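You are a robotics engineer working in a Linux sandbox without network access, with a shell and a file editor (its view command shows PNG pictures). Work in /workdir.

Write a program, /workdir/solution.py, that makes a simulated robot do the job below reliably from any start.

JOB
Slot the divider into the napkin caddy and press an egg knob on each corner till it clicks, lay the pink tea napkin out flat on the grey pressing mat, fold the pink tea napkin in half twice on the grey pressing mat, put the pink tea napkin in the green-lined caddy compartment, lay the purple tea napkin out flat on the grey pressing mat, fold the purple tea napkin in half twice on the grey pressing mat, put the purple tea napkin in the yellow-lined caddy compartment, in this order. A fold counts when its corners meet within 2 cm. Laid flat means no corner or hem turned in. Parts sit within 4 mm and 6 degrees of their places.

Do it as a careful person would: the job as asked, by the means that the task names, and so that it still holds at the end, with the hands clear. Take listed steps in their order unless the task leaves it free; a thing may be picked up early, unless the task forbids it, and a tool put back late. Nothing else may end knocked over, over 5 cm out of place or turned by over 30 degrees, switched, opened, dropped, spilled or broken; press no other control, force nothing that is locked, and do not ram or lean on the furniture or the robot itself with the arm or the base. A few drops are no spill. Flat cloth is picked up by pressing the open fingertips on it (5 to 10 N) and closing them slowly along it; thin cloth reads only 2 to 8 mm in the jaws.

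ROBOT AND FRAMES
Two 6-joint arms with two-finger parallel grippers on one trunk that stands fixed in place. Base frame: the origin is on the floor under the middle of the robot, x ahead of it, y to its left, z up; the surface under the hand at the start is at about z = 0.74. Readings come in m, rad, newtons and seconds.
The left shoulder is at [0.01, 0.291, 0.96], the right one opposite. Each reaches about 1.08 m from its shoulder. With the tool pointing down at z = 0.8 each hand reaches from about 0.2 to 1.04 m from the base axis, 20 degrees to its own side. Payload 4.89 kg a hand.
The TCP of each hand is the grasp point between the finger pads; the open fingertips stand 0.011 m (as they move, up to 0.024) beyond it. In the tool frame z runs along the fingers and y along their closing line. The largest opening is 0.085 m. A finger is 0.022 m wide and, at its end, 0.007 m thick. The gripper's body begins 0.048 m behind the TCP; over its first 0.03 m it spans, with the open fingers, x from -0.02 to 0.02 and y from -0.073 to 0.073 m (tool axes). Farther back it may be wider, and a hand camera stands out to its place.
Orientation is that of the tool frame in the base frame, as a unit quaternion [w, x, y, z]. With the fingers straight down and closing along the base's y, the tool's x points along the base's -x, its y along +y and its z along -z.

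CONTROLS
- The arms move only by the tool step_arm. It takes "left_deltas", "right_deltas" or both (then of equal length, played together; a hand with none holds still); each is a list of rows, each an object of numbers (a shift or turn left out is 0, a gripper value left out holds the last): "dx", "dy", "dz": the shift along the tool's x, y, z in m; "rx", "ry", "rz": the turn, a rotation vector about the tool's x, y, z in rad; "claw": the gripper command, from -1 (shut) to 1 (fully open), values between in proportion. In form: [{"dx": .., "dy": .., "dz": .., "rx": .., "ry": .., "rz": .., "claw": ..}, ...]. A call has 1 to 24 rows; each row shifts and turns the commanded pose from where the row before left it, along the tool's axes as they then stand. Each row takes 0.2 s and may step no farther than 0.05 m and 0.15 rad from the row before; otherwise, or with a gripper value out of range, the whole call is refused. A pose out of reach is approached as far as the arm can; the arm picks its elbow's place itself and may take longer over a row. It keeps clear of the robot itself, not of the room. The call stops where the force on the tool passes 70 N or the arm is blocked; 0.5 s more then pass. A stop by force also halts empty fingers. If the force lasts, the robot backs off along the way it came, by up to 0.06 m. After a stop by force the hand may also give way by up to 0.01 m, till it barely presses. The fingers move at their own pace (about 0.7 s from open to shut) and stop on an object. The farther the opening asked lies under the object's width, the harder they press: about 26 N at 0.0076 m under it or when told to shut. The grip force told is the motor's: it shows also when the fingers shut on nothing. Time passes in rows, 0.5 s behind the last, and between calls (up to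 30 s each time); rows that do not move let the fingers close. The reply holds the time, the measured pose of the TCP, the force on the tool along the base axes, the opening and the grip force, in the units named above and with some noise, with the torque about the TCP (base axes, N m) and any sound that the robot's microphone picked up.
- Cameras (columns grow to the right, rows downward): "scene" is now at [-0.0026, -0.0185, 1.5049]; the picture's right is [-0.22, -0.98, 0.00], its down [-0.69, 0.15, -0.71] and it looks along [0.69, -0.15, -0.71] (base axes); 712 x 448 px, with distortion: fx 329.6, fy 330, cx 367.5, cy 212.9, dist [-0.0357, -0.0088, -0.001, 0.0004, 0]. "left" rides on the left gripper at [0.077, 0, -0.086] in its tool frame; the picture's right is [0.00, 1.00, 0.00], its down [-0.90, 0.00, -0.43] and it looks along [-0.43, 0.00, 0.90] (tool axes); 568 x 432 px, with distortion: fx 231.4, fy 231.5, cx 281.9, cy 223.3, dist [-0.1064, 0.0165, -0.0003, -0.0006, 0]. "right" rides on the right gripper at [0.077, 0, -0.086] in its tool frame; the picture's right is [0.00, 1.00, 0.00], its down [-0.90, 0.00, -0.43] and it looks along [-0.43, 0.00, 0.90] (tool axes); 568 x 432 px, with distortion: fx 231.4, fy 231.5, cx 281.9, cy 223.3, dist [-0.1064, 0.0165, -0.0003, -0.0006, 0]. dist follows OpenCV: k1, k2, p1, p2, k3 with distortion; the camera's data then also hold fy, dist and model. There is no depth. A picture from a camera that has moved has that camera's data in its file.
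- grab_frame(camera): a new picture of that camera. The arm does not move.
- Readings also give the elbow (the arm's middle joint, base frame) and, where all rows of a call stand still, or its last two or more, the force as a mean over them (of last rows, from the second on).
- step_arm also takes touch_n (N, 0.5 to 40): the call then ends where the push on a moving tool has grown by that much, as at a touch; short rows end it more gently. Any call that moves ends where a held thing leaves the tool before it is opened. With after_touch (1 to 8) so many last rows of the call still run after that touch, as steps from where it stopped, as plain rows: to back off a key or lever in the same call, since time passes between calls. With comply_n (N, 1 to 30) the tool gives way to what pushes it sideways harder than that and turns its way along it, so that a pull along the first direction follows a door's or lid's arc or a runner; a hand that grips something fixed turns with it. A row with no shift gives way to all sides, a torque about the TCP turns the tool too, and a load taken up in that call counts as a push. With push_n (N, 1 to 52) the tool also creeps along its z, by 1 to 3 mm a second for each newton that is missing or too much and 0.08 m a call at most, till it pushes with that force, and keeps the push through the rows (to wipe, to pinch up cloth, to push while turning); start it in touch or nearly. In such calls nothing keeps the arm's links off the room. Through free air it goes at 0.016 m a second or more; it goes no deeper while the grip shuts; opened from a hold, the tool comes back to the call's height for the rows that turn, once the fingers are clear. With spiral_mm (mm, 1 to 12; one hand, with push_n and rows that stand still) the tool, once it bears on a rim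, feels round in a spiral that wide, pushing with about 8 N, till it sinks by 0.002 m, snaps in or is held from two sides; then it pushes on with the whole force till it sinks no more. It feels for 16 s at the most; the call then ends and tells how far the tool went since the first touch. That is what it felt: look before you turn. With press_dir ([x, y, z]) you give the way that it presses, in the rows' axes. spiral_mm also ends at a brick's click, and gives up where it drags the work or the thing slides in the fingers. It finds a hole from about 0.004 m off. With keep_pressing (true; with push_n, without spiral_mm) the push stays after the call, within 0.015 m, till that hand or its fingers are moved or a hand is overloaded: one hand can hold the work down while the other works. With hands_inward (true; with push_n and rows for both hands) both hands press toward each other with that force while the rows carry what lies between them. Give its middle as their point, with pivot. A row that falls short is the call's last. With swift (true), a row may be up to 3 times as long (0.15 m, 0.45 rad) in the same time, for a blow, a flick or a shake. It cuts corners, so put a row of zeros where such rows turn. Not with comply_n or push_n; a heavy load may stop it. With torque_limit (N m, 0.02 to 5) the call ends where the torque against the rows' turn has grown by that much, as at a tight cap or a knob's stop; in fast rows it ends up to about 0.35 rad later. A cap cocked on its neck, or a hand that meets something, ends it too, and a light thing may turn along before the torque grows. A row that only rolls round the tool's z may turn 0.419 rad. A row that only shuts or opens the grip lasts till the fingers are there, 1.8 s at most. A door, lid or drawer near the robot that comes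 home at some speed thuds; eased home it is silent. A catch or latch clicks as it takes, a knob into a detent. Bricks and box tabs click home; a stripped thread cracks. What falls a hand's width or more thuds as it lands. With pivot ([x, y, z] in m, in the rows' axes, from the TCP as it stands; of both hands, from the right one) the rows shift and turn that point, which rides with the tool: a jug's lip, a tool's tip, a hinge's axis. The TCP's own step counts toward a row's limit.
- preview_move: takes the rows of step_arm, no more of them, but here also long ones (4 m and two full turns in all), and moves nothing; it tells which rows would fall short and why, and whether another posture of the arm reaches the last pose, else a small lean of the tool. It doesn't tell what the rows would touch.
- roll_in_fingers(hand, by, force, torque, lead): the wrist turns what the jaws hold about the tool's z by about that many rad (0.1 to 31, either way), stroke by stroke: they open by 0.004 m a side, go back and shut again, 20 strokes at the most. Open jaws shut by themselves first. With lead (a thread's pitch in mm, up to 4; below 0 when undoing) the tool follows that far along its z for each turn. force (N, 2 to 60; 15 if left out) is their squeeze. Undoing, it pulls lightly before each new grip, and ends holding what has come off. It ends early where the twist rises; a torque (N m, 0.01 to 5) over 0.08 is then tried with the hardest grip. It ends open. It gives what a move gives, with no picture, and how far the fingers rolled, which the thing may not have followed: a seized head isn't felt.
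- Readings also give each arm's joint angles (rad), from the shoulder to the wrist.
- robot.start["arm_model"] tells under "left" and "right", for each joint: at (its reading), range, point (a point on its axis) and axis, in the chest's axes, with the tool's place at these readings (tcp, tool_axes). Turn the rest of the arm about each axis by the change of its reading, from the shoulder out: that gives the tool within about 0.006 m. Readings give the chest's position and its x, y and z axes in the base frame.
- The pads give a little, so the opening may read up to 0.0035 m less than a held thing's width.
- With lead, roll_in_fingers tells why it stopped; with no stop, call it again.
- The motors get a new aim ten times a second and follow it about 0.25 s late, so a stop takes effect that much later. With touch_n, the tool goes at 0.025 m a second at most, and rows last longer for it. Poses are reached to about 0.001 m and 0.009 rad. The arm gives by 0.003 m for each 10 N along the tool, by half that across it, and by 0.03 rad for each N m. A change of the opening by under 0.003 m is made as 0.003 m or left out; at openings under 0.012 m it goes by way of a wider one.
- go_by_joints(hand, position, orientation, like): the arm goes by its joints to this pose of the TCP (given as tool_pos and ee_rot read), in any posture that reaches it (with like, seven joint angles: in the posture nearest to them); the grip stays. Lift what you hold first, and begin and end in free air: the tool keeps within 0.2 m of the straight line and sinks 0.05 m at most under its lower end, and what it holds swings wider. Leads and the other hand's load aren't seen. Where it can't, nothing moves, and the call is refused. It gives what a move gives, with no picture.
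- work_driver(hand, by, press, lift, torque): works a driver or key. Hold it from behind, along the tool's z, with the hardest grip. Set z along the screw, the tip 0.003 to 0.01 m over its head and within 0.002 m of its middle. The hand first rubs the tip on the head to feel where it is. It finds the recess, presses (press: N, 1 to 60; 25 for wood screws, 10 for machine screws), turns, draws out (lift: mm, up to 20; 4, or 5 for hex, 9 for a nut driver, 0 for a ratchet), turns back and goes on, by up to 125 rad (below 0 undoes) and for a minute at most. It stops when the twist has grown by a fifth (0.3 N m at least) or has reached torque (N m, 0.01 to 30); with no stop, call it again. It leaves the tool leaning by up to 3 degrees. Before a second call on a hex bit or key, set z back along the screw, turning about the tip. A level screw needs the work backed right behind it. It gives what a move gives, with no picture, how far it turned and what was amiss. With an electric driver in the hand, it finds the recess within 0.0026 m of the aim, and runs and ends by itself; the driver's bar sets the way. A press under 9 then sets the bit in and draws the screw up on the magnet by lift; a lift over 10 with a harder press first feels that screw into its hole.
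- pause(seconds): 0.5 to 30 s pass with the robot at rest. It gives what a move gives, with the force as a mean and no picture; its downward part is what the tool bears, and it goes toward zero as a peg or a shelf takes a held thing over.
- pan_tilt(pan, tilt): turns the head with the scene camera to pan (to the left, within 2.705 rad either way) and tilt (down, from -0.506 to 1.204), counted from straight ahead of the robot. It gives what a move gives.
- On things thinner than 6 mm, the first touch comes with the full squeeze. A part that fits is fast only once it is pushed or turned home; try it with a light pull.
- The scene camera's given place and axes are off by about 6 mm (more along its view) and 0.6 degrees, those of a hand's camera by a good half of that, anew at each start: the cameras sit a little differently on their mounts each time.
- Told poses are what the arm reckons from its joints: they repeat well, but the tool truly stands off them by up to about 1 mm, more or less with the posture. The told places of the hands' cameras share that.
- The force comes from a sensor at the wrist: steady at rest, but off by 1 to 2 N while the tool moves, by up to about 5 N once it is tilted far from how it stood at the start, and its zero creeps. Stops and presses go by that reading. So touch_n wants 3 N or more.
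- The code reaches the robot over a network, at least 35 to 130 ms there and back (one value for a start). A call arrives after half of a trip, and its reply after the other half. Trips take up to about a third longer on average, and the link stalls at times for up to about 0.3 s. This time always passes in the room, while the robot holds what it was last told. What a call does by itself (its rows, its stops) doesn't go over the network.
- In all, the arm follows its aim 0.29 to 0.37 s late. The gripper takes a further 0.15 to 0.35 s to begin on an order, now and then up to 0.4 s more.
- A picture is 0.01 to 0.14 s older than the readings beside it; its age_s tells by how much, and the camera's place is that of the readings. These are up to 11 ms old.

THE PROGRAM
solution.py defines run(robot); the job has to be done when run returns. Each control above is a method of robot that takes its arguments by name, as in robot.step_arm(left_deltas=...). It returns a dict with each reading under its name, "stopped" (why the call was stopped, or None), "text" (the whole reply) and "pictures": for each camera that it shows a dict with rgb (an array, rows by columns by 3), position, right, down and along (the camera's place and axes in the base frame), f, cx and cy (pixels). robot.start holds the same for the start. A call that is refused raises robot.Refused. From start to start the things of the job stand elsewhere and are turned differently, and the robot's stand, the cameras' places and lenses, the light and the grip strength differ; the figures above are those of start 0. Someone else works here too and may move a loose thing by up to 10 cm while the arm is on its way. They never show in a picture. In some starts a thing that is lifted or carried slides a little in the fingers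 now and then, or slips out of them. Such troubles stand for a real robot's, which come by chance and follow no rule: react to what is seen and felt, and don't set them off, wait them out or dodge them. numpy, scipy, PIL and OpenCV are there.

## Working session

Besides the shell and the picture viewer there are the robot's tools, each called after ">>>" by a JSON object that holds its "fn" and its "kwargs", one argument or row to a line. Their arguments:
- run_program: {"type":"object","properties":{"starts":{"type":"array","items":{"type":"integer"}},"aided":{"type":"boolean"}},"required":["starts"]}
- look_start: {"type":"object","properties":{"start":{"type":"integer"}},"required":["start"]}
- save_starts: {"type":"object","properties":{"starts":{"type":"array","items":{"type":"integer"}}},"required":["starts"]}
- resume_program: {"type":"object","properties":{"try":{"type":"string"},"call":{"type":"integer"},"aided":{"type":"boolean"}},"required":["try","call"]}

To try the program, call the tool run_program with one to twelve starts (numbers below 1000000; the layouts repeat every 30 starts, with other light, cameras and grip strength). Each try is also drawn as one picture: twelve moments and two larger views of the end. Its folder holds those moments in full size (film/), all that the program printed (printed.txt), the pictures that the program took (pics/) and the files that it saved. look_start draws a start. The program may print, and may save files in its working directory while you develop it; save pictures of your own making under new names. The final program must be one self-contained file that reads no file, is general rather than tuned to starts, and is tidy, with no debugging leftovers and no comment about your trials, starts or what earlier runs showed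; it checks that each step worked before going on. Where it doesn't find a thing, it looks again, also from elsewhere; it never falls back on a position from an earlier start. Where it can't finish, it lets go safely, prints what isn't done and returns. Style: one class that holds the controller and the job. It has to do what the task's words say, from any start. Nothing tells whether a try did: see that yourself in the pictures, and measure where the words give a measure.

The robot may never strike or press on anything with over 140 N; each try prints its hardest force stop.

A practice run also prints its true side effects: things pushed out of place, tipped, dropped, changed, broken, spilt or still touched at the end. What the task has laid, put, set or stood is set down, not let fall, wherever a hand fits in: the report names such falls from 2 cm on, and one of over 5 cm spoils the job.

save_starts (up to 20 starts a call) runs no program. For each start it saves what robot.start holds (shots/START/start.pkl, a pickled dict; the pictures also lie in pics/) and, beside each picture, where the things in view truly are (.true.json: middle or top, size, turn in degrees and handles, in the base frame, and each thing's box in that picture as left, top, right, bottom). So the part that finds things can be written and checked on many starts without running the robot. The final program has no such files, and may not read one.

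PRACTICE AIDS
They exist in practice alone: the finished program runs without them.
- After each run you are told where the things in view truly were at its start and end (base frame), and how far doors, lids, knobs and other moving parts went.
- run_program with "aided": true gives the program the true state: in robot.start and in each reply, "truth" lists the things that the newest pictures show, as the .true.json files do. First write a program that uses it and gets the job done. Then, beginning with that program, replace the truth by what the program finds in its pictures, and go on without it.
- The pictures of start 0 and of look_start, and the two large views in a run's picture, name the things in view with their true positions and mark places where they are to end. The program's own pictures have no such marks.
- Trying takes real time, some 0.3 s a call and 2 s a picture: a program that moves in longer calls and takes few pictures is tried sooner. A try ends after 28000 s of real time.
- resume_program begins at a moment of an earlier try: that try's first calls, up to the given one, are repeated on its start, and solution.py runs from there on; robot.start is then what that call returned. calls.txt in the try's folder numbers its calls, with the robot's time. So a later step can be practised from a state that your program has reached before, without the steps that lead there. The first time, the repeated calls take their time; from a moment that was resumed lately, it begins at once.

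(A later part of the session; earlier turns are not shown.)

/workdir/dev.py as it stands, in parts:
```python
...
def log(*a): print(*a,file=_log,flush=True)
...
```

>>> {"fn": "run_program", "kwargs": {
  "starts": [90,73,88,68,78,80,61,62,63,64,65,84],
  "aided": true
}}

```text
start 90: the program ran to its end; ended at 1157 s after 510 calls; force stops 0; side effects: none; picture: runs/053_start90/film.png
truly, at the start (base frame, m): napkin caddy middle [0.802, -0.688, 0.76], turned 112.0 degrees; caddy divider middle [0.772, -0.32, 0.771], turned -90.0 degrees; egg knob middle [0.674, -0.368, 0.76], turned -83.0 degrees; egg knob middle [0.857, -0.403, 0.76], turned -33.0 degrees; egg knob middle [0.615, -0.31, 0.76], turned 168.0 degrees; egg knob middle [0.827, -0.196, 0.76], turned -70.0 degrees; tea napkin middle [0.609, 0.068, 0.763], its own corners [[0.644, 0.151, 0.741], [0.631, 0.048, 0.741], [0.604, -0.032, 0.742], [0.643, 0.07, 0.794]], 17% lying open; grey pressing mat top [0.703, -0.308, 0.745], turned -90.0 degrees; green-lined caddy compartment top [0.892, -0.652, 0.748], turned 112.0 degrees; tea napkin middle [0.905, 0.035, 0.754], its own corners [[0.802, 0.122, 0.749], [0.829, 0.036, 0.742], [1.003, -0.017, 0.741], [0.987, 0.09, 0.741]], 31% lying open; yellow-lined caddy compartment top [0.713, -0.723, 0.748], turned 112.0 degrees
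truly, at the end (base frame, m): napkin caddy middle [0.806, -0.685, 0.76], turned 112.0 degrees; caddy divider middle [0.807, -0.687, 0.778], turned -68.0 degrees; egg knob middle [1.019, -0.691, 0.788], turned -96.0 degrees; egg knob middle [0.593, -0.68, 0.788], turned -75.0 degrees; egg knob middle [0.957, -0.535, 0.788], turned 164.0 degrees; egg knob middle [0.655, -0.836, 0.788], turned -121.0 degrees; tea napkin middle [0.895, -0.628, 0.752], its own corners [[0.926, -0.55, 0.773], [0.924, -0.542, 0.753], [0.93, -0.54, 0.75], [0.923, -0.542, 0.748]], 25% lying open; grey pressing mat top [0.703, -0.308, 0.745], turned -90.0 degrees; green-lined caddy compartment top [0.895, -0.65, 0.748], turned 112.0 degrees; tea napkin middle [0.71, -0.705, 0.752], its own corners [[0.75, -0.613, 0.749], [0.754, -0.619, 0.763], [0.733, -0.618, 0.749], [0.732, -0.619, 0.757]], 26% lying open; yellow-lined caddy compartment top [0.717, -0.721, 0.748], turned 112.0 degrees; twig nest middle [0.64, 0.64, 0.747], turned -90.0 degrees; twig nest middle [0.725, 0.64, 0.747], turned -90.0 degrees
The caddy is assembled and both napkins lie folded in their compartments.

start 73: the program ran to its end; ended at 1477 s after 617 calls; force stops 0; side effects: none; picture: runs/053_start73/film.png
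truly, at the start (base frame, m): napkin caddy middle [0.895, -0.465, 0.76], turned -81.0 degrees; caddy divider middle [0.81, -0.212, 0.771], turned -89.0 degrees; egg knob middle [0.734, -0.165, 0.76], turned -4.0 degrees; egg knob middle [0.657, -0.118, 0.76], turned -159.0 degrees; egg knob middle [0.656, -0.212, 0.76], turned 10.0 degrees; egg knob middle [0.879, -0.218, 0.76], turned -106.0 degrees; tea napkin middle [0.615, 0.203, 0.759], its own corners [[0.631, 0.309, 0.745], [0.652, 0.184, 0.741], [0.594, 0.086, 0.741], [0.58, 0.136, 0.767]], 21% lying open; grey pressing mat top [0.753, -0.158, 0.745], turned -90.0 degrees; green-lined caddy compartment top [0.8, -0.48, 0.748], turned -81.0 degrees; tea napkin middle [0.898, 0.156, 0.756], its own corners [[0.797, 0.238, 0.755], [0.843, 0.17, 0.741], [0.996, 0.114, 0.741], [0.98, 0.231, 0.741]], 29% lying open; yellow-lined caddy compartment top [0.989, -0.45, 0.748], turned -81.0 degrees
truly, at the end (base frame, m): napkin caddy middle [0.893, -0.466, 0.76], turned -81.0 degrees; caddy divider middle [0.894, -0.466, 0.778], turned -81.0 degrees; egg knob middle [1.1, -0.517, 0.788], turned -29.0 degrees; egg knob middle [0.714, -0.58, 0.788], turned 155.0 degrees; egg knob middle [0.686, -0.415, 0.788], turned -11.0 degrees; egg knob middle [1.073, -0.352, 0.788], turned -126.0 degrees; tea napkin middle [0.802, -0.483, 0.751], its own corners [[0.864, -0.407, 0.749], [0.861, -0.407, 0.749], [0.869, -0.409, 0.754], [0.865, -0.418, 0.763]], 26% lying open; grey pressing mat top [0.753, -0.158, 0.745], turned -90.0 degrees; green-lined caddy compartment top [0.799, -0.481, 0.748], turned -81.0 degrees; tea napkin middle [0.845, -0.154, 0.749], its own corners [[0.831, -0.074, 0.746], [0.815, -0.097, 0.746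], [0.751, -0.082, 0.746], [0.748, -0.087, 0.756]], 30% lying open; yellow-lined caddy compartment top [0.988, -0.451, 0.748], turned -81.0 degrees
Stopped: time. Not done: flattening, folding and stowing the purple napkin.

start 88: the program ran to its end; ended at 1560 s after 671 calls; force stops 0; side effects: none; picture: runs/053_start88/film.png
truly, at the start (base frame, m): napkin caddy middle [0.85, -0.475, 0.76], turned -68.0 degrees; caddy divider middle [0.759, -0.119, 0.771], turned -86.0 degrees; egg knob middle [0.721, 0.029, 0.76], turned -76.0 degrees; egg knob middle [0.714, -0.182, 0.76], turned -83.0 degrees; egg knob middle [0.885, -0.118, 0.76], turned 108.0 degrees; egg knob middle [0.707, -0.235, 0.76], turned 162.0 degrees; tea napkin middle [0.651, 0.235, 0.758], its own corners [[0.735, 0.304, 0.745], [0.664, 0.225, 0.741], [0.573, 0.163, 0.741], [0.657, 0.213, 0.757]], 18% lying open; grey pressing mat top [0.753, -0.108, 0.745], turned -90.0 degrees; green-lined caddy compartment top [0.761, -0.51, 0.748], turned -68.0 degrees; tea napkin middle [0.892, 0.148, 0.755], its own corners [[0.796, 0.236, 0.741], [0.839, 0.149, 0.741], [0.99, 0.09, 0.741], [0.97, 0.197, 0.741]], 29% lying open; yellow-lined caddy compartment top [0.94, -0.44, 0.748], turned -68.0 degrees
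truly, at the end (base frame, m): napkin caddy middle [0.851, -0.474, 0.76], turned -69.0 degrees; caddy divider middle [0.851, -0.474, 0.778], turned -69.0 degrees; egg knob middle [1.064, -0.481, 0.788], turned -118.0 degrees; egg knob middle [0.638, -0.468, 0.788], turned -111.0 degrees; egg knob middle [1.003, -0.324, 0.788], turned 104.0 degrees; egg knob middle [0.699, -0.624, 0.788], turned 126.0 degrees; tea napkin middle [0.755, -0.5, 0.752], its own corners [[0.675, -0.457, 0.754], [0.663, -0.452, 0.749], [0.665, -0.452, 0.773], [0.676, -0.468, 0.749]], 27% lying open; grey pressing mat top [0.753, -0.108, 0.745], turned -90.0 degrees; green-lined caddy compartment top [0.762, -0.509, 0.748], turned -69.0 degrees; tea napkin middle [0.676, -0.108, 0.748], its own corners [[0.614, 0.042, 0.756], [0.602, 0.035, 0.746], [0.611, -0.255, 0.756], [0.615, -0.249, 0.75]], 50% lying open; yellow-lined caddy compartment top [0.94, -0.439, 0.748], turned -69.0 degrees
Stopped: time. Not done: flattening, folding and stowing the purple napkin.

start 68: the program ran to its end; ended at 1518 s after 635 calls; force stops 0; side effects: none; picture: runs/053_start68/film.png
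truly, at the start (base frame, m): napkin caddy middle [0.845, -0.401, 0.76], turned 92.0 degrees; caddy divider middle [0.823, 0.006, 0.771], turned -96.0 degrees; egg knob middle [0.717, 0.025, 0.76], turned 67.0 degrees; egg knob middle [0.678, 0.097, 0.76], turned 24.0 degrees; egg knob middle [0.763, -0.105, 0.76], turned 166.0 degrees; egg knob middle [0.621, 0.057, 0.76], turned -18.0 degrees; tea napkin middle [0.634, 0.342, 0.757], its own corners [[0.671, 0.433, 0.741], [0.647, 0.339, 0.74], [0.599, 0.23, 0.741], [0.677, 0.348, 0.776]], 19% lying open; grey pressing mat top [0.753, -0.008, 0.745], turned -90.0 degrees; green-lined caddy compartment top [0.941, -0.397, 0.748], turned 92.0 degrees; tea napkin middle [0.899, 0.343, 0.756], its own corners [[0.782, 0.336, 0.751], [0.851, 0.311, 0.747], [1.008, 0.371, 0.741], [0.856, 0.45, 0.742]], 28% lying open; yellow-lined caddy compartment top [0.749, -0.405, 0.748], turned 92.0 degrees
truly, at the end (base frame, m): napkin caddy middle [0.847, -0.402, 0.76], turned 92.0 degrees; caddy divider middle [0.848, -0.402, 0.778], turned -88.0 degrees; egg knob middle [0.648, -0.327, 0.788], turned 32.0 degrees; egg knob middle [1.047, -0.478, 0.788], turned -11.0 degrees; egg knob middle [0.655, -0.495, 0.788], turned 122.0 degrees; egg knob middle [1.039, -0.31, 0.788], turned -35.0 degrees; tea napkin middle [0.932, -0.37, 0.753], its own corners [[0.878, -0.311, 0.75], [0.872, -0.312, 0.749], [0.869, -0.313, 0.749], [0.882, -0.308, 0.784]], 24% lying open; grey pressing mat top [0.753, -0.008, 0.745], turned -90.0 degrees; green-lined caddy compartment top [0.943, -0.398, 0.748], turned 92.0 degrees; tea napkin middle [0.776, 0.011, 0.751], its own corners [[0.888, 0.041, 0.765], [0.696, 0.167, 0.753], [0.647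, -0.066, 0.753], [0.891, -0.065, 0.751]], 58% lying open; yellow-lined caddy compartment top [0.751, -0.406, 0.748], turned 92.0 degrees
Stopped: time. Not done: flattening, folding and stowing the purple napkin.

start 78: the program ran to its end; ended at 1419 s after 603 calls; force stops 1, the hardest at 70 N; side effects: none; picture: runs/053_start78/film.png
truly, at the start (base frame, m): napkin caddy middle [0.601, -0.489, 0.76], turned 78.0 degrees; caddy divider middle [0.597, -0.142, 0.771], turned -76.0 degrees; egg knob middle [0.668, -0.279, 0.76], turned -160.0 degrees; egg knob middle [0.471, -0.17, 0.76], turned -48.0 degrees; egg knob middle [0.675, -0.068, 0.76], turned -30.0 degrees; egg knob middle [0.684, -0.186, 0.76], turned 151.0 degrees; tea napkin middle [0.437, 0.175, 0.76], its own corners [[0.517, 0.244, 0.741], [0.451, 0.164, 0.741], [0.361, 0.089, 0.741], [0.467, 0.179, 0.781]], 20% lying open; grey pressing mat top [0.553, -0.158, 0.745], turned -90.0 degrees; green-lined caddy compartment top [0.695, -0.51, 0.748], turned 78.0 degrees; tea napkin middle [0.692, 0.094, 0.755], its own corners [[0.57, 0.154, 0.743], [0.652, 0.092, 0.74], [0.788, 0.097, 0.741], [0.747, 0.197, 0.741]], 33% lying open; yellow-lined caddy compartment top [0.507, -0.468, 0.748], turned 78.0 degrees
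truly, at the end (base frame, m): napkin caddy middle [0.601, -0.489, 0.76], turned 78.0 degrees; caddy divider middle [0.601, -0.488, 0.778], turned -103.0 degrees; egg knob middle [0.774, -0.613, 0.788], turned 174.0 degrees; egg knob middle [0.81, -0.449, 0.788], turned -76.0 degrees; egg knob middle [0.427, -0.365, 0.788], turned -50.0 degrees; egg knob middle [0.391, -0.529, 0.788], turned 103.0 degrees; tea napkin middle [0.68, -0.467, 0.756], its own corners [[0.634, -0.405, 0.761], [0.642, -0.411, 0.793], [0.635, -0.405, 0.749], [0.641, -0.406, 0.755]], 21% lying open; grey pressing mat top [0.553, -0.158, 0.745], turned -90.0 degrees; green-lined caddy compartment top [0.695, -0.509, 0.748], turned 78.0 degrees; tea napkin middle [0.49, -0.445, 0.753], its own corners [[0.44, -0.365, 0.766], [0.439, -0.368, 0.761], [0.433, -0.387, 0.748], [0.442, -0.375, 0.771]], 24% lying open; yellow-lined caddy compartment top [0.507, -0.468, 0.748], turned 78.0 degrees; twig nest middle [0.575, 0.79, 0.747], turned -90.0 degrees
The caddy is assembled and both napkins lie folded in their compartments.

start 80: the program ran to its end; ended at 941 s after 430 calls; force stops 0; side effects: none; picture: runs/053_start80/film.png
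truly, at the start (base frame, m): napkin caddy middle [0.647, -0.512, 0.76], turned -87.0 degrees; caddy divider middle [0.674, -0.09, 0.771], turned -108.0 degrees; egg knob middle [0.531, 0.033, 0.76], turned 29.0 degrees; egg knob middle [0.676, -0.233, 0.76], turned 152.0 degrees; egg knob middle [0.603, -0.125, 0.76], turned 124.0 degrees; egg knob middle [0.513, -0.228, 0.76], turned -20.0 degrees; tea napkin middle [0.491, 0.241, 0.757], its own corners [[0.534, 0.334, 0.741], [0.52, 0.202, 0.741], [0.439, 0.129, 0.741], [0.502, 0.244, 0.78]], 20% lying open; grey pressing mat top [0.603, -0.108, 0.745], turned -90.0 degrees; green-lined caddy compartment top [0.551, -0.517, 0.748], turned -87.0 degrees; tea napkin middle [0.69, 0.252, 0.759], its own corners [[0.584, 0.289, 0.751], [0.656, 0.243, 0.741], [0.777, 0.166, 0.741], [0.678, 0.301, 0.753]], 21% lying open; yellow-lined caddy compartment top [0.743, -0.507, 0.748], turned -87.0 degrees
truly, at the end (base frame, m): napkin caddy middle [0.649, -0.512, 0.76], turned -87.0 degrees; caddy divider middle [0.649, -0.514, 0.778], turned -87.0 degrees; egg knob middle [0.448, -0.439, 0.788], turned -24.0 degrees; egg knob middle [0.84, -0.417, 0.788], turned 135.0 degrees; egg knob middle [0.849, -0.585, 0.788], turned 86.0 degrees; egg knob middle [0.458, -0.607, 0.788], turned -78.0 degrees; tea napkin middle [0.545, -0.485, 0.754], its own corners [[0.492, -0.431, 0.761], [0.493, -0.431, 0.75], [0.483, -0.428, 0.784], [0.506, -0.426, 0.784]], 23% lying open; grey pressing mat top [0.603, -0.108, 0.745], turned -90.0 degrees; green-lined caddy compartment top [0.553, -0.517, 0.748], turned -87.0 degrees; tea napkin middle [0.73, -0.488, 0.752], its own corners [[0.656, -0.422, 0.751], [0.667, -0.431, 0.764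], [0.659, -0.421, 0.749], [0.656, -0.423, 0.751]], 25% lying open; yellow-lined caddy compartment top [0.745, -0.506, 0.748], turned -87.0 degrees; twig nest middle [0.54, 0.84, 0.747], turned -90.0 degrees
The caddy is assembled and both napkins lie folded in their compartments.

start 61: the program ran to its end; ended at 1393 s after 619 calls; force stops 0; side effects: none; picture: runs/053_start61/film.png
truly, at the start (base frame, m): napkin caddy middle [0.735, -0.41, 0.76], turned 103.0 degrees; caddy divider middle [0.626, -0.058, 0.771], turned -107.0 degrees; egg knob middle [0.527, -0.169, 0.76], turned -25.0 degrees; egg knob middle [0.458, 0.077, 0.76], turned 8.0 degrees; egg knob middle [0.41, -0.016, 0.76], turned 54.0 degrees; egg knob middle [0.504, -0.08, 0.76], turned -94.0 degrees; tea napkin middle [0.468, 0.323, 0.756], its own corners [[0.513, 0.409, 0.742], [0.477, 0.322, 0.741], [0.428, 0.212, 0.741], [0.498, 0.331, 0.762]], 18% lying open; grey pressing mat top [0.553, -0.058, 0.745], turned -90.0 degrees; green-lined caddy compartment top [0.828, -0.389, 0.748], turned 103.0 degrees; tea napkin middle [0.73, 0.24, 0.756], its own corners [[0.617, 0.238, 0.756], [0.694, 0.216, 0.741], [0.834, 0.196, 0.741], [0.72, 0.296, 0.769]], 23% lying open; yellow-lined caddy compartment top [0.641, -0.431, 0.748], turned 103.0 degrees
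truly, at the end (base frame, m): napkin caddy middle [0.734, -0.41, 0.76], turned 103.0 degrees; caddy divider middle [0.734, -0.411, 0.778], turned -77.0 degrees; egg knob middle [0.562, -0.536, 0.788], turned -64.0 degrees; egg knob middle [0.944, -0.447, 0.788], turned -45.0 degrees; egg knob middle [0.906, -0.283, 0.788], turned 29.0 degrees; egg knob middle [0.524, -0.372, 0.788], turned -119.0 degrees; tea napkin middle [0.797, -0.363, 0.757], its own corners [[0.731, -0.318, 0.749], [0.733, -0.318, 0.748], [0.739, -0.319, 0.749], [0.743, -0.332, 0.79]], 20% lying open; grey pressing mat top [0.553, -0.058, 0.745], turned -90.0 degrees; green-lined caddy compartment top [0.827, -0.388, 0.748], turned 103.0 degrees; tea napkin middle [0.647, -0.429, 0.753], its own corners [[0.565, -0.402, 0.749], [0.566, -0.385, 0.749], [0.56, -0.358, 0.749], [0.567, -0.372, 0.755]], 28% lying open; yellow-lined caddy compartment top [0.64, -0.431, 0.748], turned 103.0 degrees
Stopped: time. Not done: flattening, folding and stowing the purple napkin.

start 62: the program ran to its end; ended at 1353 s after 587 calls; force stops 0; side effects: none; picture: runs/053_start62/film.png
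truly, at the start (base frame, m): napkin caddy middle [0.704, -0.336, 0.76], turned -97.0 degrees; caddy divider middle [0.677, -0.044, 0.771], turned -86.0 degrees; egg knob middle [0.633, -0.05, 0.76], turned 84.0 degrees; egg knob middle [0.46, 0.0, 0.76], turned 44.0 degrees; egg knob middle [0.568, -0.091, 0.76], turned 28.0 degrees; egg knob middle [0.632, 0.128, 0.76], turned -126.0 degrees; tea napkin middle [0.491, 0.344, 0.76], its own corners [[0.537, 0.441, 0.742], [0.51, 0.34, 0.741], [0.443, 0.229, 0.741], [0.511, 0.358, 0.785]], 20% lying open; grey pressing mat top [0.603, -0.008, 0.745], turned -90.0 degrees; green-lined caddy compartment top [0.609, -0.324, 0.748], turned -97.0 degrees; tea napkin middle [0.789, 0.329, 0.757], its own corners [[0.682, 0.341, 0.752], [0.764, 0.299, 0.741], [0.88, 0.268, 0.741], [0.781, 0.383, 0.741]], 19% lying open; yellow-lined caddy compartment top [0.8, -0.347, 0.748], turned -97.0 degrees
truly, at the end (base frame, m): napkin caddy middle [0.705, -0.336, 0.76], turned -97.0 degrees; caddy divider middle [0.705, -0.336, 0.778], turned -97.0 degrees; egg knob middle [0.91, -0.276, 0.788], turned 73.0 degrees; egg knob middle [0.5, -0.395, 0.788], turned -13.0 degrees; egg knob middle [0.521, -0.228, 0.788], turned 7.0 degrees; egg knob middle [0.889, -0.443, 0.788], turned -145.0 degrees; tea napkin middle [0.645, -0.028, 0.748], its own corners [[0.718, -0.087, 0.771], [0.505, -0.094, 0.755], [0.504, -0.097, 0.748], [0.753, -0.091, 0.763]], 43% lying open; grey pressing mat top [0.603, -0.008, 0.745], turned -90.0 degrees; green-lined caddy compartment top [0.61, -0.324, 0.748], turned -97.0 degrees; tea napkin middle [0.789, 0.329, 0.757], its own corners [[0.682, 0.341, 0.752], [0.764, 0.299, 0.741], [0.88,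 0.268, 0.741], [0.781, 0.383, 0.741]], 19% lying open; yellow-lined caddy compartment top [0.8, -0.347, 0.748], turned -97.0 degrees
Stopped: time. Not done: flattening, folding and stowing the pink napkin; flattening, folding and stowing the purple napkin.

start 63: the program ran to its end; ended at 1517 s after 626 calls; force stops 2, the hardest at 70 N; side effects: none; picture: runs/053_start63/film.png
truly, at the start (base frame, m): napkin caddy middle [0.644, -0.491, 0.76], turned -108.0 degrees; caddy divider middle [0.488, -0.182, 0.771], turned -105.0 degrees; egg knob middle [0.581, -0.188, 0.76], turned -115.0 degrees; egg knob middle [0.638, -0.144, 0.76], turned -93.0 degrees; egg knob middle [0.418, -0.151, 0.76], turned -78.0 degrees; egg knob middle [0.693, -0.075, 0.76], turned 49.0 degrees; tea napkin middle [0.467, 0.236, 0.758], its own corners [[0.53, 0.317, 0.741], [0.48, 0.235, 0.741], [0.4, 0.141, 0.741], [0.494, 0.207, 0.777]], 17% lying open; grey pressing mat top [0.553, -0.108, 0.745], turned -90.0 degrees; green-lined caddy compartment top [0.552, -0.462, 0.748], turned -108.0 degrees; tea napkin middle [0.712, 0.163, 0.756], its own corners [[0.588, 0.228, 0.741], [0.669, 0.181, 0.741], [0.797, 0.085, 0.741], [0.799, 0.239, 0.741]], 29% lying open; yellow-lined caddy compartment top [0.735, -0.52, 0.748], turned -108.0 degrees
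truly, at the end (base frame, m): napkin caddy middle [0.644, -0.491, 0.76], turned -108.0 degrees; caddy divider middle [0.644, -0.489, 0.778], turned -108.0 degrees; egg knob middle [0.483, -0.351, 0.788], turned -134.0 degrees; egg knob middle [0.805, -0.631, 0.788], turned -134.0 degrees; egg knob middle [0.432, -0.511, 0.788], turned -141.0 degrees; egg knob middle [0.856, -0.471, 0.788], turned 23.0 degrees; tea napkin middle [0.546, -0.476, 0.752], its own corners [[0.5, -0.391, 0.749], [0.485, -0.396, 0.749], [0.492, -0.397, 0.758], [0.502, -0.392, 0.748]], 26% lying open; grey pressing mat top [0.553, -0.108, 0.745], turned -90.0 degrees; green-lined caddy compartment top [0.552, -0.461, 0.748], turned -108.0 degrees; tea napkin middle [0.573, -0.104, 0.747], its own corners [[0.508, -0.249, 0.757], [0.517, 0.043, 0.755], [0.51, 0.048, 0.754], [0.493, -0.245, 0.746]], 51% lying open; yellow-lined caddy compartment top [0.735, -0.52, 0.748], turned -108.0 degrees
Stopped: time. Not done: flattening, folding and stowing the purple napkin.

start 64: the program ran to its end; ended at 1379 s after 647 calls; force stops 0; side effects: none; picture: runs/053_start64/film.png
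truly, at the start (base frame, m): napkin caddy middle [0.674, -0.429, 0.76], turned -91.0 degrees; caddy divider middle [0.628, -0.095, 0.771], turned -83.0 degrees; egg knob middle [0.45, -0.176, 0.76], turned -162.0 degrees; egg knob middle [0.416, -0.089, 0.76], turned 25.0 degrees; egg knob middle [0.535, -0.132, 0.76], turned -111.0 degrees; egg knob middle [0.648, -0.235, 0.76], turned -132.0 degrees; tea napkin middle [0.453, 0.255, 0.759], its own corners [[0.526, 0.328, 0.743], [0.468, 0.255, 0.741], [0.38, 0.175, 0.741], [0.456, 0.24, 0.788]], 19% lying open; grey pressing mat top [0.553, -0.108, 0.745], turned -90.0 degrees; green-lined caddy compartment top [0.578, -0.427, 0.748], turned -91.0 degrees; tea napkin middle [0.699, 0.169, 0.754], its own corners [[0.579, 0.216, 0.743], [0.65, 0.157, 0.741], [0.799, 0.082, 0.741], [0.784, 0.229, 0.741]], 25% lying open; yellow-lined caddy compartment top [0.77, -0.431, 0.748], turned -91.0 degrees
truly, at the end (base frame, m): napkin caddy middle [0.674, -0.427, 0.76], turned -92.0 degrees; caddy divider middle [0.674, -0.427, 0.778], turned -92.0 degrees; egg knob middle [0.48, -0.338, 0.788], turned 171.0 degrees; egg knob middle [0.475, -0.505, 0.788], turned -31.0 degrees; egg knob middle [0.867, -0.517, 0.788], turned -149.0 degrees; egg knob middle [0.872, -0.349, 0.788], turned -151.0 degrees; tea napkin middle [0.6, -0.123, 0.749], its own corners [[0.454, -0.028, 0.746], [0.671, -0.012, 0.767], [0.546, -0.217, 0.755], [0.547, -0.305, 0.752]], 62% lying open; grey pressing mat top [0.553, -0.108, 0.745], turned -90.0 degrees; green-lined caddy compartment top [0.578, -0.424, 0.748], turned -92.0 degrees; tea napkin middle [0.699, 0.169, 0.754], its own corners [[0.579, 0.216, 0.743], [0.65, 0.157,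 0.741], [0.799, 0.082, 0.741], [0.784, 0.229, 0.741]], 25% lying open; yellow-lined caddy compartment top [0.77, -0.43, 0.748], turned -92.0 degrees; twig nest middle [0.49, 0.84, 0.747], turned -90.0 degrees; twig nest middle [0.575, 0.84, 0.747], turned -90.0 degrees
Stopped: time. Not done: flattening, folding and stowing the pink napkin; flattening, folding and stowing the purple napkin.

start 65: the program ran to its end; ended at 1484 s after 643 calls; force stops 1, the hardest at 70 N; side effects: none; picture: runs/053_start65/film.png
truly, at the start (base frame, m): napkin caddy middle [0.627, -0.412, 0.76], turned -102.0 degrees; caddy divider middle [0.54, -0.044, 0.771], turned -64.0 degrees; egg knob middle [0.643, -0.139, 0.76], turned -11.0 degrees; egg knob middle [0.729, -0.2, 0.76], turned 160.0 degrees; egg knob middle [0.658, -0.044, 0.76], turned 97.0 degrees; egg knob middle [0.744, -0.068, 0.76], turned 7.0 degrees; tea napkin middle [0.48, 0.282, 0.757], its own corners [[0.512, 0.38, 0.742], [0.544, 0.253, 0.741], [0.471, 0.176, 0.741], [0.405, 0.271, 0.778]], 26% lying open; grey pressing mat top [0.603, -0.058, 0.745], turned -90.0 degrees; green-lined caddy compartment top [0.533, -0.392, 0.748], turned -102.0 degrees; tea napkin middle [0.754, 0.24, 0.754], its own corners [[0.632, 0.3, 0.742], [0.681, 0.228, 0.755], [0.853, 0.229, 0.741], [0.837, 0.328, 0.741]], 32% lying open; yellow-lined caddy compartment top [0.721, -0.432, 0.748], turned -102.0 degrees
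truly, at the end (base frame, m): napkin caddy middle [0.627, -0.412, 0.76], turned -102.0 degrees; caddy divider middle [0.627, -0.412, 0.778], turned -102.0 degrees; egg knob middle [0.418, -0.454, 0.788], turned -64.0 degrees; egg knob middle [0.802, -0.534, 0.788], turned 125.0 degrees; egg knob middle [0.452, -0.289, 0.788], turned 72.0 degrees; egg knob middle [0.836, -0.37, 0.788], turned -6.0 degrees; tea napkin middle [0.537, -0.384, 0.752], its own corners [[0.484, -0.304, 0.766], [0.488, -0.299, 0.749], [0.499, -0.294, 0.749], [0.51, -0.297, 0.749]], 26% lying open; grey pressing mat top [0.603, -0.058, 0.745], turned -90.0 degrees; green-lined caddy compartment top [0.533, -0.392, 0.748], turned -102.0 degrees; tea napkin middle [0.565, -0.055, 0.75], its own corners [[0.492, -0.176, 0.752], [0.488, -0.184, 0.754], [0.482, 0.07, 0.748], [0.493, 0.068, 0.747]], 45% lying open; yellow-lined caddy compartment top [0.721, -0.431, 0.748], turned -102.0 degrees
Stopped: time. Not done: flattening, folding and stowing the purple napkin.

start 84: the program ran to its end; ended at 317 s after 179 calls; force stops 1, the hardest at 70 N; side effects: none; picture: runs/053_start84/film.png
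truly, at the start (base frame, m): napkin caddy middle [0.766, -0.554, 0.76], turned 92.0 degrees; caddy divider middle [0.702, -0.156, 0.771], turned -79.0 degrees; egg knob middle [0.606, -0.204, 0.76], turned 106.0 degrees; egg knob middle [0.579, -0.28, 0.76], turned -77.0 degrees; egg knob middle [0.762, -0.245, 0.76], turned -38.0 degrees; egg knob middle [0.668, -0.379, 0.751], turned 15.0 degrees; tea napkin middle [0.536, 0.211, 0.758], its own corners [[0.613, 0.267, 0.747], [0.552, 0.209, 0.741], [0.466, 0.124, 0.741], [0.571, 0.193, 0.781]], 18% lying open; grey pressing mat top [0.653, -0.158, 0.745], turned -90.0 degrees; green-lined caddy compartment top [0.862, -0.55, 0.748], turned 92.0 degrees; tea napkin middle [0.798, 0.151, 0.754], its own corners [[0.706, 0.251, 0.744], [0.759, 0.179, 0.743], [0.9, 0.095, 0.741], [0.842, 0.205, 0.757]], 29% lying open; yellow-lined caddy compartment top [0.67, -0.558, 0.748], turned 92.0 degrees
truly, at the end (base frame, m): napkin caddy middle [0.778, -0.548, 0.76], turned 97.0 degrees; caddy divider middle [0.779, -0.556, 0.776], turned -83.0 degrees; egg knob middle [0.686, -0.154, 0.76], turned 102.0 degrees; egg knob middle [0.961, -0.44, 0.788], turned -78.0 degrees; egg knob middle [0.762, -0.245, 0.76], turned -38.0 degrees; egg knob middle [0.648, -0.447, 0.751], turned 65.0 degrees; tea napkin middle [0.536, 0.211, 0.758], its own corners [[0.613, 0.267, 0.747], [0.552, 0.209, 0.741], [0.466, 0.124, 0.741], [0.571, 0.193, 0.781]], 18% lying open; grey pressing mat top [0.653, -0.158, 0.745], turned -90.0 degrees; green-lined caddy compartment top [0.873, -0.536, 0.748], turned 97.0 degrees; tea napkin middle [0.798, 0.151, 0.754], its own corners [[0.706, 0.251, 0.744], [0.759, 0.179, 0.743], [0.9,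 0.095, 0.741], [0.842, 0.205, 0.757]], 29% lying open; yellow-lined caddy compartment top [0.682, -0.56, 0.748], turned 97.0 degrees; twig nest middle [0.59, 0.79, 0.747], turned -90.0 degrees
Stopped: an egg knob did not click on. Not done: pressing the egg knobs on; flattening, folding and stowing the pink napkin; flattening, folding and stowing the purple napkin.
```

```bash
cd /workdir; cat > s2.py <<'E'
import sys,re,glob
for d in sys.argv[1:]:
    out=[];cur=''
    for l in open(d+'/log.txt'):
        w=l.split()
        if not w: continue
        if w[0]=='SEE':
            if w[3]=='flat': cur+=' '+w[4][1:] if w[4][0]=='0' else ' '+w[4]
            else:
                m=re.search(r'FOUR (\d+)',l); cur+=' [%s %s%s]'%(w[1],w[4],' F'+m.group(1) if m else '')
        elif w[0]=='BITE':
            b=re.findall(r'\(([-\d.]+),',l)
            cur+=('' if w[2]=='True' else 'X')+({'36':'H','40':'T'}.get(w[5],'P') if w[1]=='flat' else ' bite'+'/'.join(b))
        elif w[0]=='PRESS' and w[2]=='[12,': cur+='c'
        elif w[0]=='LOST': cur+='!'
        elif w[0]=='NUDGE': cur+=' n'+w[1]
        elif w[0]=='PEEK':
            m=re.search(r'FOUR (\d+)',l)
            if m: cur+=' F'+m.group(1)
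        elif w[0]=='STEP':
            if w[1]=='flatten': out.append(cur+' FLAT '+w[3]); cur=''
            else: cur+=' <%s %s>'%(w[1],w[2] if w[1]!='close_corner' else w[3])
            if w[1] in('square_up','close_corner') and 'False' in l or (w[1]=='close_corner' and w[2]=='stow'): out.append('    '+cur); cur=''
        elif w[0] in('ASSEMBLED','END'): out.append(cur+' '+w[0]+' %.0f/%.0f'%(float(w[1]),float(w[2]))); cur=''
    print('==',d); print('\n'.join(out)); 
    if cur: print(cur)
E
python3 s2.py runs/053_start*
```

```text
== runs/053_start61
 ASSEMBLED 263/381
 .18T .40H .60H 1.00 FLAT t=380/721
 bite2.4/1.9 <fold_first left> [5 0.51] n2 n2 n2 n1 n1 <square_up True> [18 0.45] bite1.9/7.6 <fold_second left> [19 0.33] .33P .34H .45T .37H .94H 1.00c 1.01 FLAT t=792/1937
     bite1.9/2.7 <fold_first left> [27 0.47] n2 n2 n1 n1 n1 <square_up True> [40 0.47] bite1.9/2.4 <fold_second left> [41 0.26 F23] F23 n1 F19 <close_corner True> [44 0.25 F19] bite2.7 <stow True> [45 0.23 F24] F24 n1 F25 n1 F36 n1 F45 <close_corner True>
 .22T .39H .60H .98cc 1.00 FLAT t=1215/2728
 bite9.2/9.2 <fold_first left> [55 0.52] n2 <square_up True> [60 0.51] bite1.9/1.9 <fold_second left> [61 0.28 F36] F36 n1 F43 n1 F49 n1 F54 <close_corner True> [66 0.28 F54] bite2.4 <stow True> END 1393/3010
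== runs/053_start62
 ASSEMBLED 234/334
 .20T .42H .76H .82H 1.01c 1.02 FLAT t=398/817
 bite2.3/2.3 <fold_first left> [7 0.53] n2 n2 n1 <square_up True> [16 0.52] bite2.7/2.3 <fold_second left> [17 0.33] .34P .30H .34T .41H .62H .62H .99ccc 1.01 FLAT t=817/2086
 bite1.9/2.7 <fold_first left> [26 0.54] n2 n2 <square_up True> [33 0.52] bite2.3/8.4 <fold_second left> [34 0.36] .36P .66H .67T .47H 1.01 FLAT t=1100/2632
     bite2.3/2.3 <fold_first left> [40 0.52] n2 n2 n1 n1 n1 <square_up True> [53 0.52] bite2.3/1.5 <fold_second left> [54 0.30 F46] F46 n1 F57 F57 F57 <close_corner False>
 .30P END 1352/3004
== runs/053_start63
 ASSEMBLED 187/223
 .16T .36H .52H .91H 1.00cc .99cc .99cc .98H 1.00 FLAT t=492/944
 bite1.9/1.9 <fold_first left> [10 0.53] n2 <square_up True> [15 0.51] bite1.9/1.9 <fold_second left> [16 0.26 F30] F30 n1 F33 <close_corner True> [19 0.26 F33] bite4.3 <stow True> [20 0.27 F33] .27P .36H .52H .86H .98cc .97 FLAT t=832/1925
     bite1.9/1.9 <fold_first left> [27 0.51] n2 <square_up True> [32 0.51] bite9.6/1.9 <fold_second left> [33 0.26 F17] F17 n1 F18 <close_corner True> [36 0.26 F18] bite2.8 <stow True> [37 0.25 F17] F17 <close_corner True>
 .28T .38H .54H .99cc .98 FLAT t=1147/2498
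 bite1.9/1.9 <fold_first left> [44 0.52] n2 <square_up True> [49 0.50] bite2.5/1.9 <fold_second left> [50 0.32] .33P .42H .94H .98cc .98 FLAT t=1421/2882
 bite1.9/2.5 <fold_first left> [56 0.53] n2 n2 n2 <square_up True> END 1516/3004
== runs/053_start64
 ASSEMBLED 320/411
 .19T .30XH .29H .32H .84H .98cc .99 FLAT t=541/994
     bite2.1/1.6 <fold_first left> [8 0.55] n2 <square_up True> [13 0.52] bite2.1/2.1 <fold_second left> [14 0.27 F23] F23 n1 F15 <close_corner True> [17 0.27 F15] bite4.4 <stow True> [18 0.25 F49] F49 n1 F55 n1 F52 n1 F54 <close_corner False>
 .18P .16T .25H .28H .27P .21H .47H .52H .99cc 1.00 FLAT t=1064/2560
 bite8.1/2.1 <fold_first left> [33 0.51] n2 n2 n2 n1 n1 <square_up True> [46 0.50] bite2.1/6.8 <fold_second left> [47 0.30] .30P .47H .48T .53H END 1379/3031
== runs/053_start65
 ASSEMBLED 249/328
 .25T .44H .56H 1.00 FLAT t=382/694
     bite9.2/9.5 <fold_first left> [5 0.52] n2 <square_up True> [10 0.52] bite2.4/2.0 <fold_second left> [11 0.28 F42] F42 n1 F37 <close_corner True> [14 0.27 F37] bite8.0 <stow True> [15 0.26 F29] F29 n1 F30 n1 F28 n1 F31 <close_corner True>
 .30T .37H .47H .97cc .96 FLAT t=733/1771
     bite2.4/2.0 <fold_first left> [25 0.51] n2 n2 <square_up True> [32 0.50] bite3.6/4.4 <fold_second left> [33 0.27 F33] F33 <close_corner True> [35 0.27 F33] bite6.5 <stow True> [36 0.25 F40] F40 n1 F36 F36 n1 F42 <close_corner False>
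 .24P .32H .57H .63H .89H .98ccc .97ccc .97cccc .97H .97ccc .99 FLAT t=1362/2864
 bite2.0/2.0 <fold_first left> [52 0.54] n2 n2 <square_up True> [59 0.50]X bite0.0/2.0 <fold_second None> END 1484/3011
== runs/053_start68
 ASSEMBLED 214/250
 .19T .35H .58H .92H 1.01 FLAT t=365/654
     bite2.0/2.4 <fold_first left> [6 0.52] n2 n1 <square_up True> [13 0.52] bite2.8/2.4 <fold_second left> [14 0.28 F13] F13 <close_corner True> [16 0.28 F13] bite2.4 <stow True> [17 0.24 F17] F17 n1 F35 n1 F37 n1 F37 <close_corner True>
 .27T .33H .55H .69H 1.00c 1.00 FLAT t=760/1792
 bite8.8/2.4 <fold_first left> [28 0.51] n2 <square_up True> [33 0.51] bite1.6/1.6 <fold_second left> [34 0.35] .34P .70XH .70H .97cccc .98ccc .98ccc .98H 1.00 FLAT t=1172/2459
     bite2.4/2.0 <fold_first left> [43 0.54] n2 <square_up True> [48 0.52] bite2.4/3.2 <fold_second left> [49 0.27 F21] F21 <close_corner True> [51 0.27 F21] bite2.4 <stow True> [52 0.25 F35] F35 n1 F35 n1 F29 n1 F30 <close_corner False>
 .18P .19T .38XH .37H END 1518/3009
== runs/053_start73
 ASSEMBLED 230/283
 .20T .32H .50H .64H .99c .99 FLAT t=411/753
     bite8.7/8.7 <fold_first left> [7 0.52] n2 n1 <square_up True> [14 0.52] bite2.1/2.1 <fold_second right> [15 0.27 F12] F12 <close_corner True> [17 0.27 F12] bite2.5 <stow True> [18 0.25 F18] F18 <close_corner True>
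 .27T .29T .40H .38H .49H .44H .40P .36H .55H .83H .87H .99cc 1.00c 1.00 FLAT t=1046/2415
     bite2.5/2.5 <fold_first left> [34 0.51] n2 n1 n2 n1 <square_up False>
 .51P .87H 1.01 FLAT t=1238/2669
     bite2.1/2.1 <fold_first left> [48 0.51] n2 n1 <square_up True> [55 0.51] bite2.1/3.2 <fold_second right> [56 0.28 F35] F35 n1 F40 n1 F45 n1 F46 <close_corner False>
 .28P .21H END 1477/3057
== runs/053_start78
 ASSEMBLED 197/278
 .19T .31H .40H .66H .99cc .99 FLAT t=395/808
     bite2.1/8.1 <fold_first left> [7 0.52] n2 <square_up True> [12 0.51] bite1.5/3.3 <fold_second left> [13 0.27 F17] F17 <close_corner True> [15 0.27 F17] bite3.6 <stow True> [16 0.25 F25] F25 n1 F33 n1 F44 n1 F44 <close_corner True>
 .31T .45H .71H .99c .99 FLAT t=734/1876
 bite2.1/2.1 <fold_first left> [26 0.53] n2 n2 n2 n1 n1 <square_up True> [39 0.51] bite2.1/7.2 <fold_second left> [40 0.34] .34P .37H .64T .53H .72H 1.01H 1.00ccc 1.00cc 1.00 FLAT t=1235/2766
     bite2.1/2.1 <fold_first left> [50 0.53] n2 <square_up True> [55 0.51] bite2.1/1.5 <fold_second left> [56 0.26 F20] F20 <close_corner True> [58 0.26 F20] bite2.4 <stow True> [59 0.25 F24] F24 n1 F22 n1 F23 n1 F29 <close_corner True>
 END 1419/3052
== runs/053_start80
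 ASSEMBLED 210/280
 .19T .31T .39H .63H .97ccc .99 FLAT t=420/812
     bite9.2/2.0 <fold_first left> [7 0.52] n2 <square_up True> [12 0.52] bite2.5/2.5 <fold_second left> [13 0.27 F12] F12 <close_corner True> [15 0.27 F12] bite7.3 <stow True> [16 0.26 F31] F31 n1 F27 n1 F31 n1 F36 <close_corner True>
 .18T .45H .63H 1.00c 1.01 FLAT t=745/1814
     bite2.0/2.0 <fold_first left> [26 0.51] n2 n2 <square_up True> [33 0.51] bite2.5/3.5 <fold_second left> [34 0.27 F11] F11 <close_corner True> [36 0.27 F11] bite2.5 <stow True> [37 0.25 F19] F19 n1 F19 n1 F19 n1 F19 <close_corner True>
 END 941/2293
== runs/053_start84
 END 317/414
== runs/053_start88
 ASSEMBLED 238/287
 .18T .21H .42H .91H .99cc 1.00 FLAT t=434/836
 bite2.0/2.0 <fold_first left> [7 0.51] n2 n1 n1 n1 n1 <square_up True> [20 0.51]X bite0.0/1.6 <fold_second None> .43P .86H .97cc .99 FLAT t=724/1554
 bite2.0/2.0 <fold_first left> [25 0.51] n2 n1 n1 n1 n1 <square_up True> [38 0.51] bite2.3/2.0 <fold_second right> [39 0.27 F21] F21 <close_corner True> [41 0.27 F21] bite9.0 <stow True> [42 0.29] .29P .27H .52H .60H 1.00cc .99 FLAT t=1134/2443
     bite2.0/2.0 <fold_first left> [49 0.54] n2 n2 n2 n1 n1 <square_up True> [62 0.51] bite2.0/2.0 <fold_second left> [63 0.29 F31] F31 <close_corner True> [65 0.28 F31] bite2.7 <stow True> [66 0.28 F34] F34 n1 F30 <close_corner True>
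 .28T .37H .66H .66H .99 FLAT t=1523/2992
 bite2.0/2.0 <fold_first left> END 1560/3045
== runs/053_start90
 ASSEMBLED 245/324
 .16T .39XH .37XH .37H .52H .88H 1.00c 1.00 FLAT t=469/908
     bite9.2/8.5 <fold_first left> [9 0.52] n2 <square_up True> [14 0.52] bite3.2/2.3 <fold_second right> [15 0.27 F21] F21 <close_corner True> [17 0.27 F21] bite8.1 <stow True> [18 0.25 F26] F26 n1 F25 n1 F23 n1 F26 <close_corner True>
 .29T .37T .39H .67H .79H 1.00cc 1.01 FLAT t=878/2106
     bite9.2/8.5 <fold_first left> [30 0.52] n2 n1 n1 n1 n1 <square_up True> [43 0.51] bite2.3/2.0 <fold_second right> [44 0.27 F25] F25 n1 F29 <close_corner True> [47 0.28 F29] bite2.9 <stow True> [48 0.26 F27] F27 n1 F27 n1 F24 n1 F25 <close_corner True>
 END 1157/2593
```

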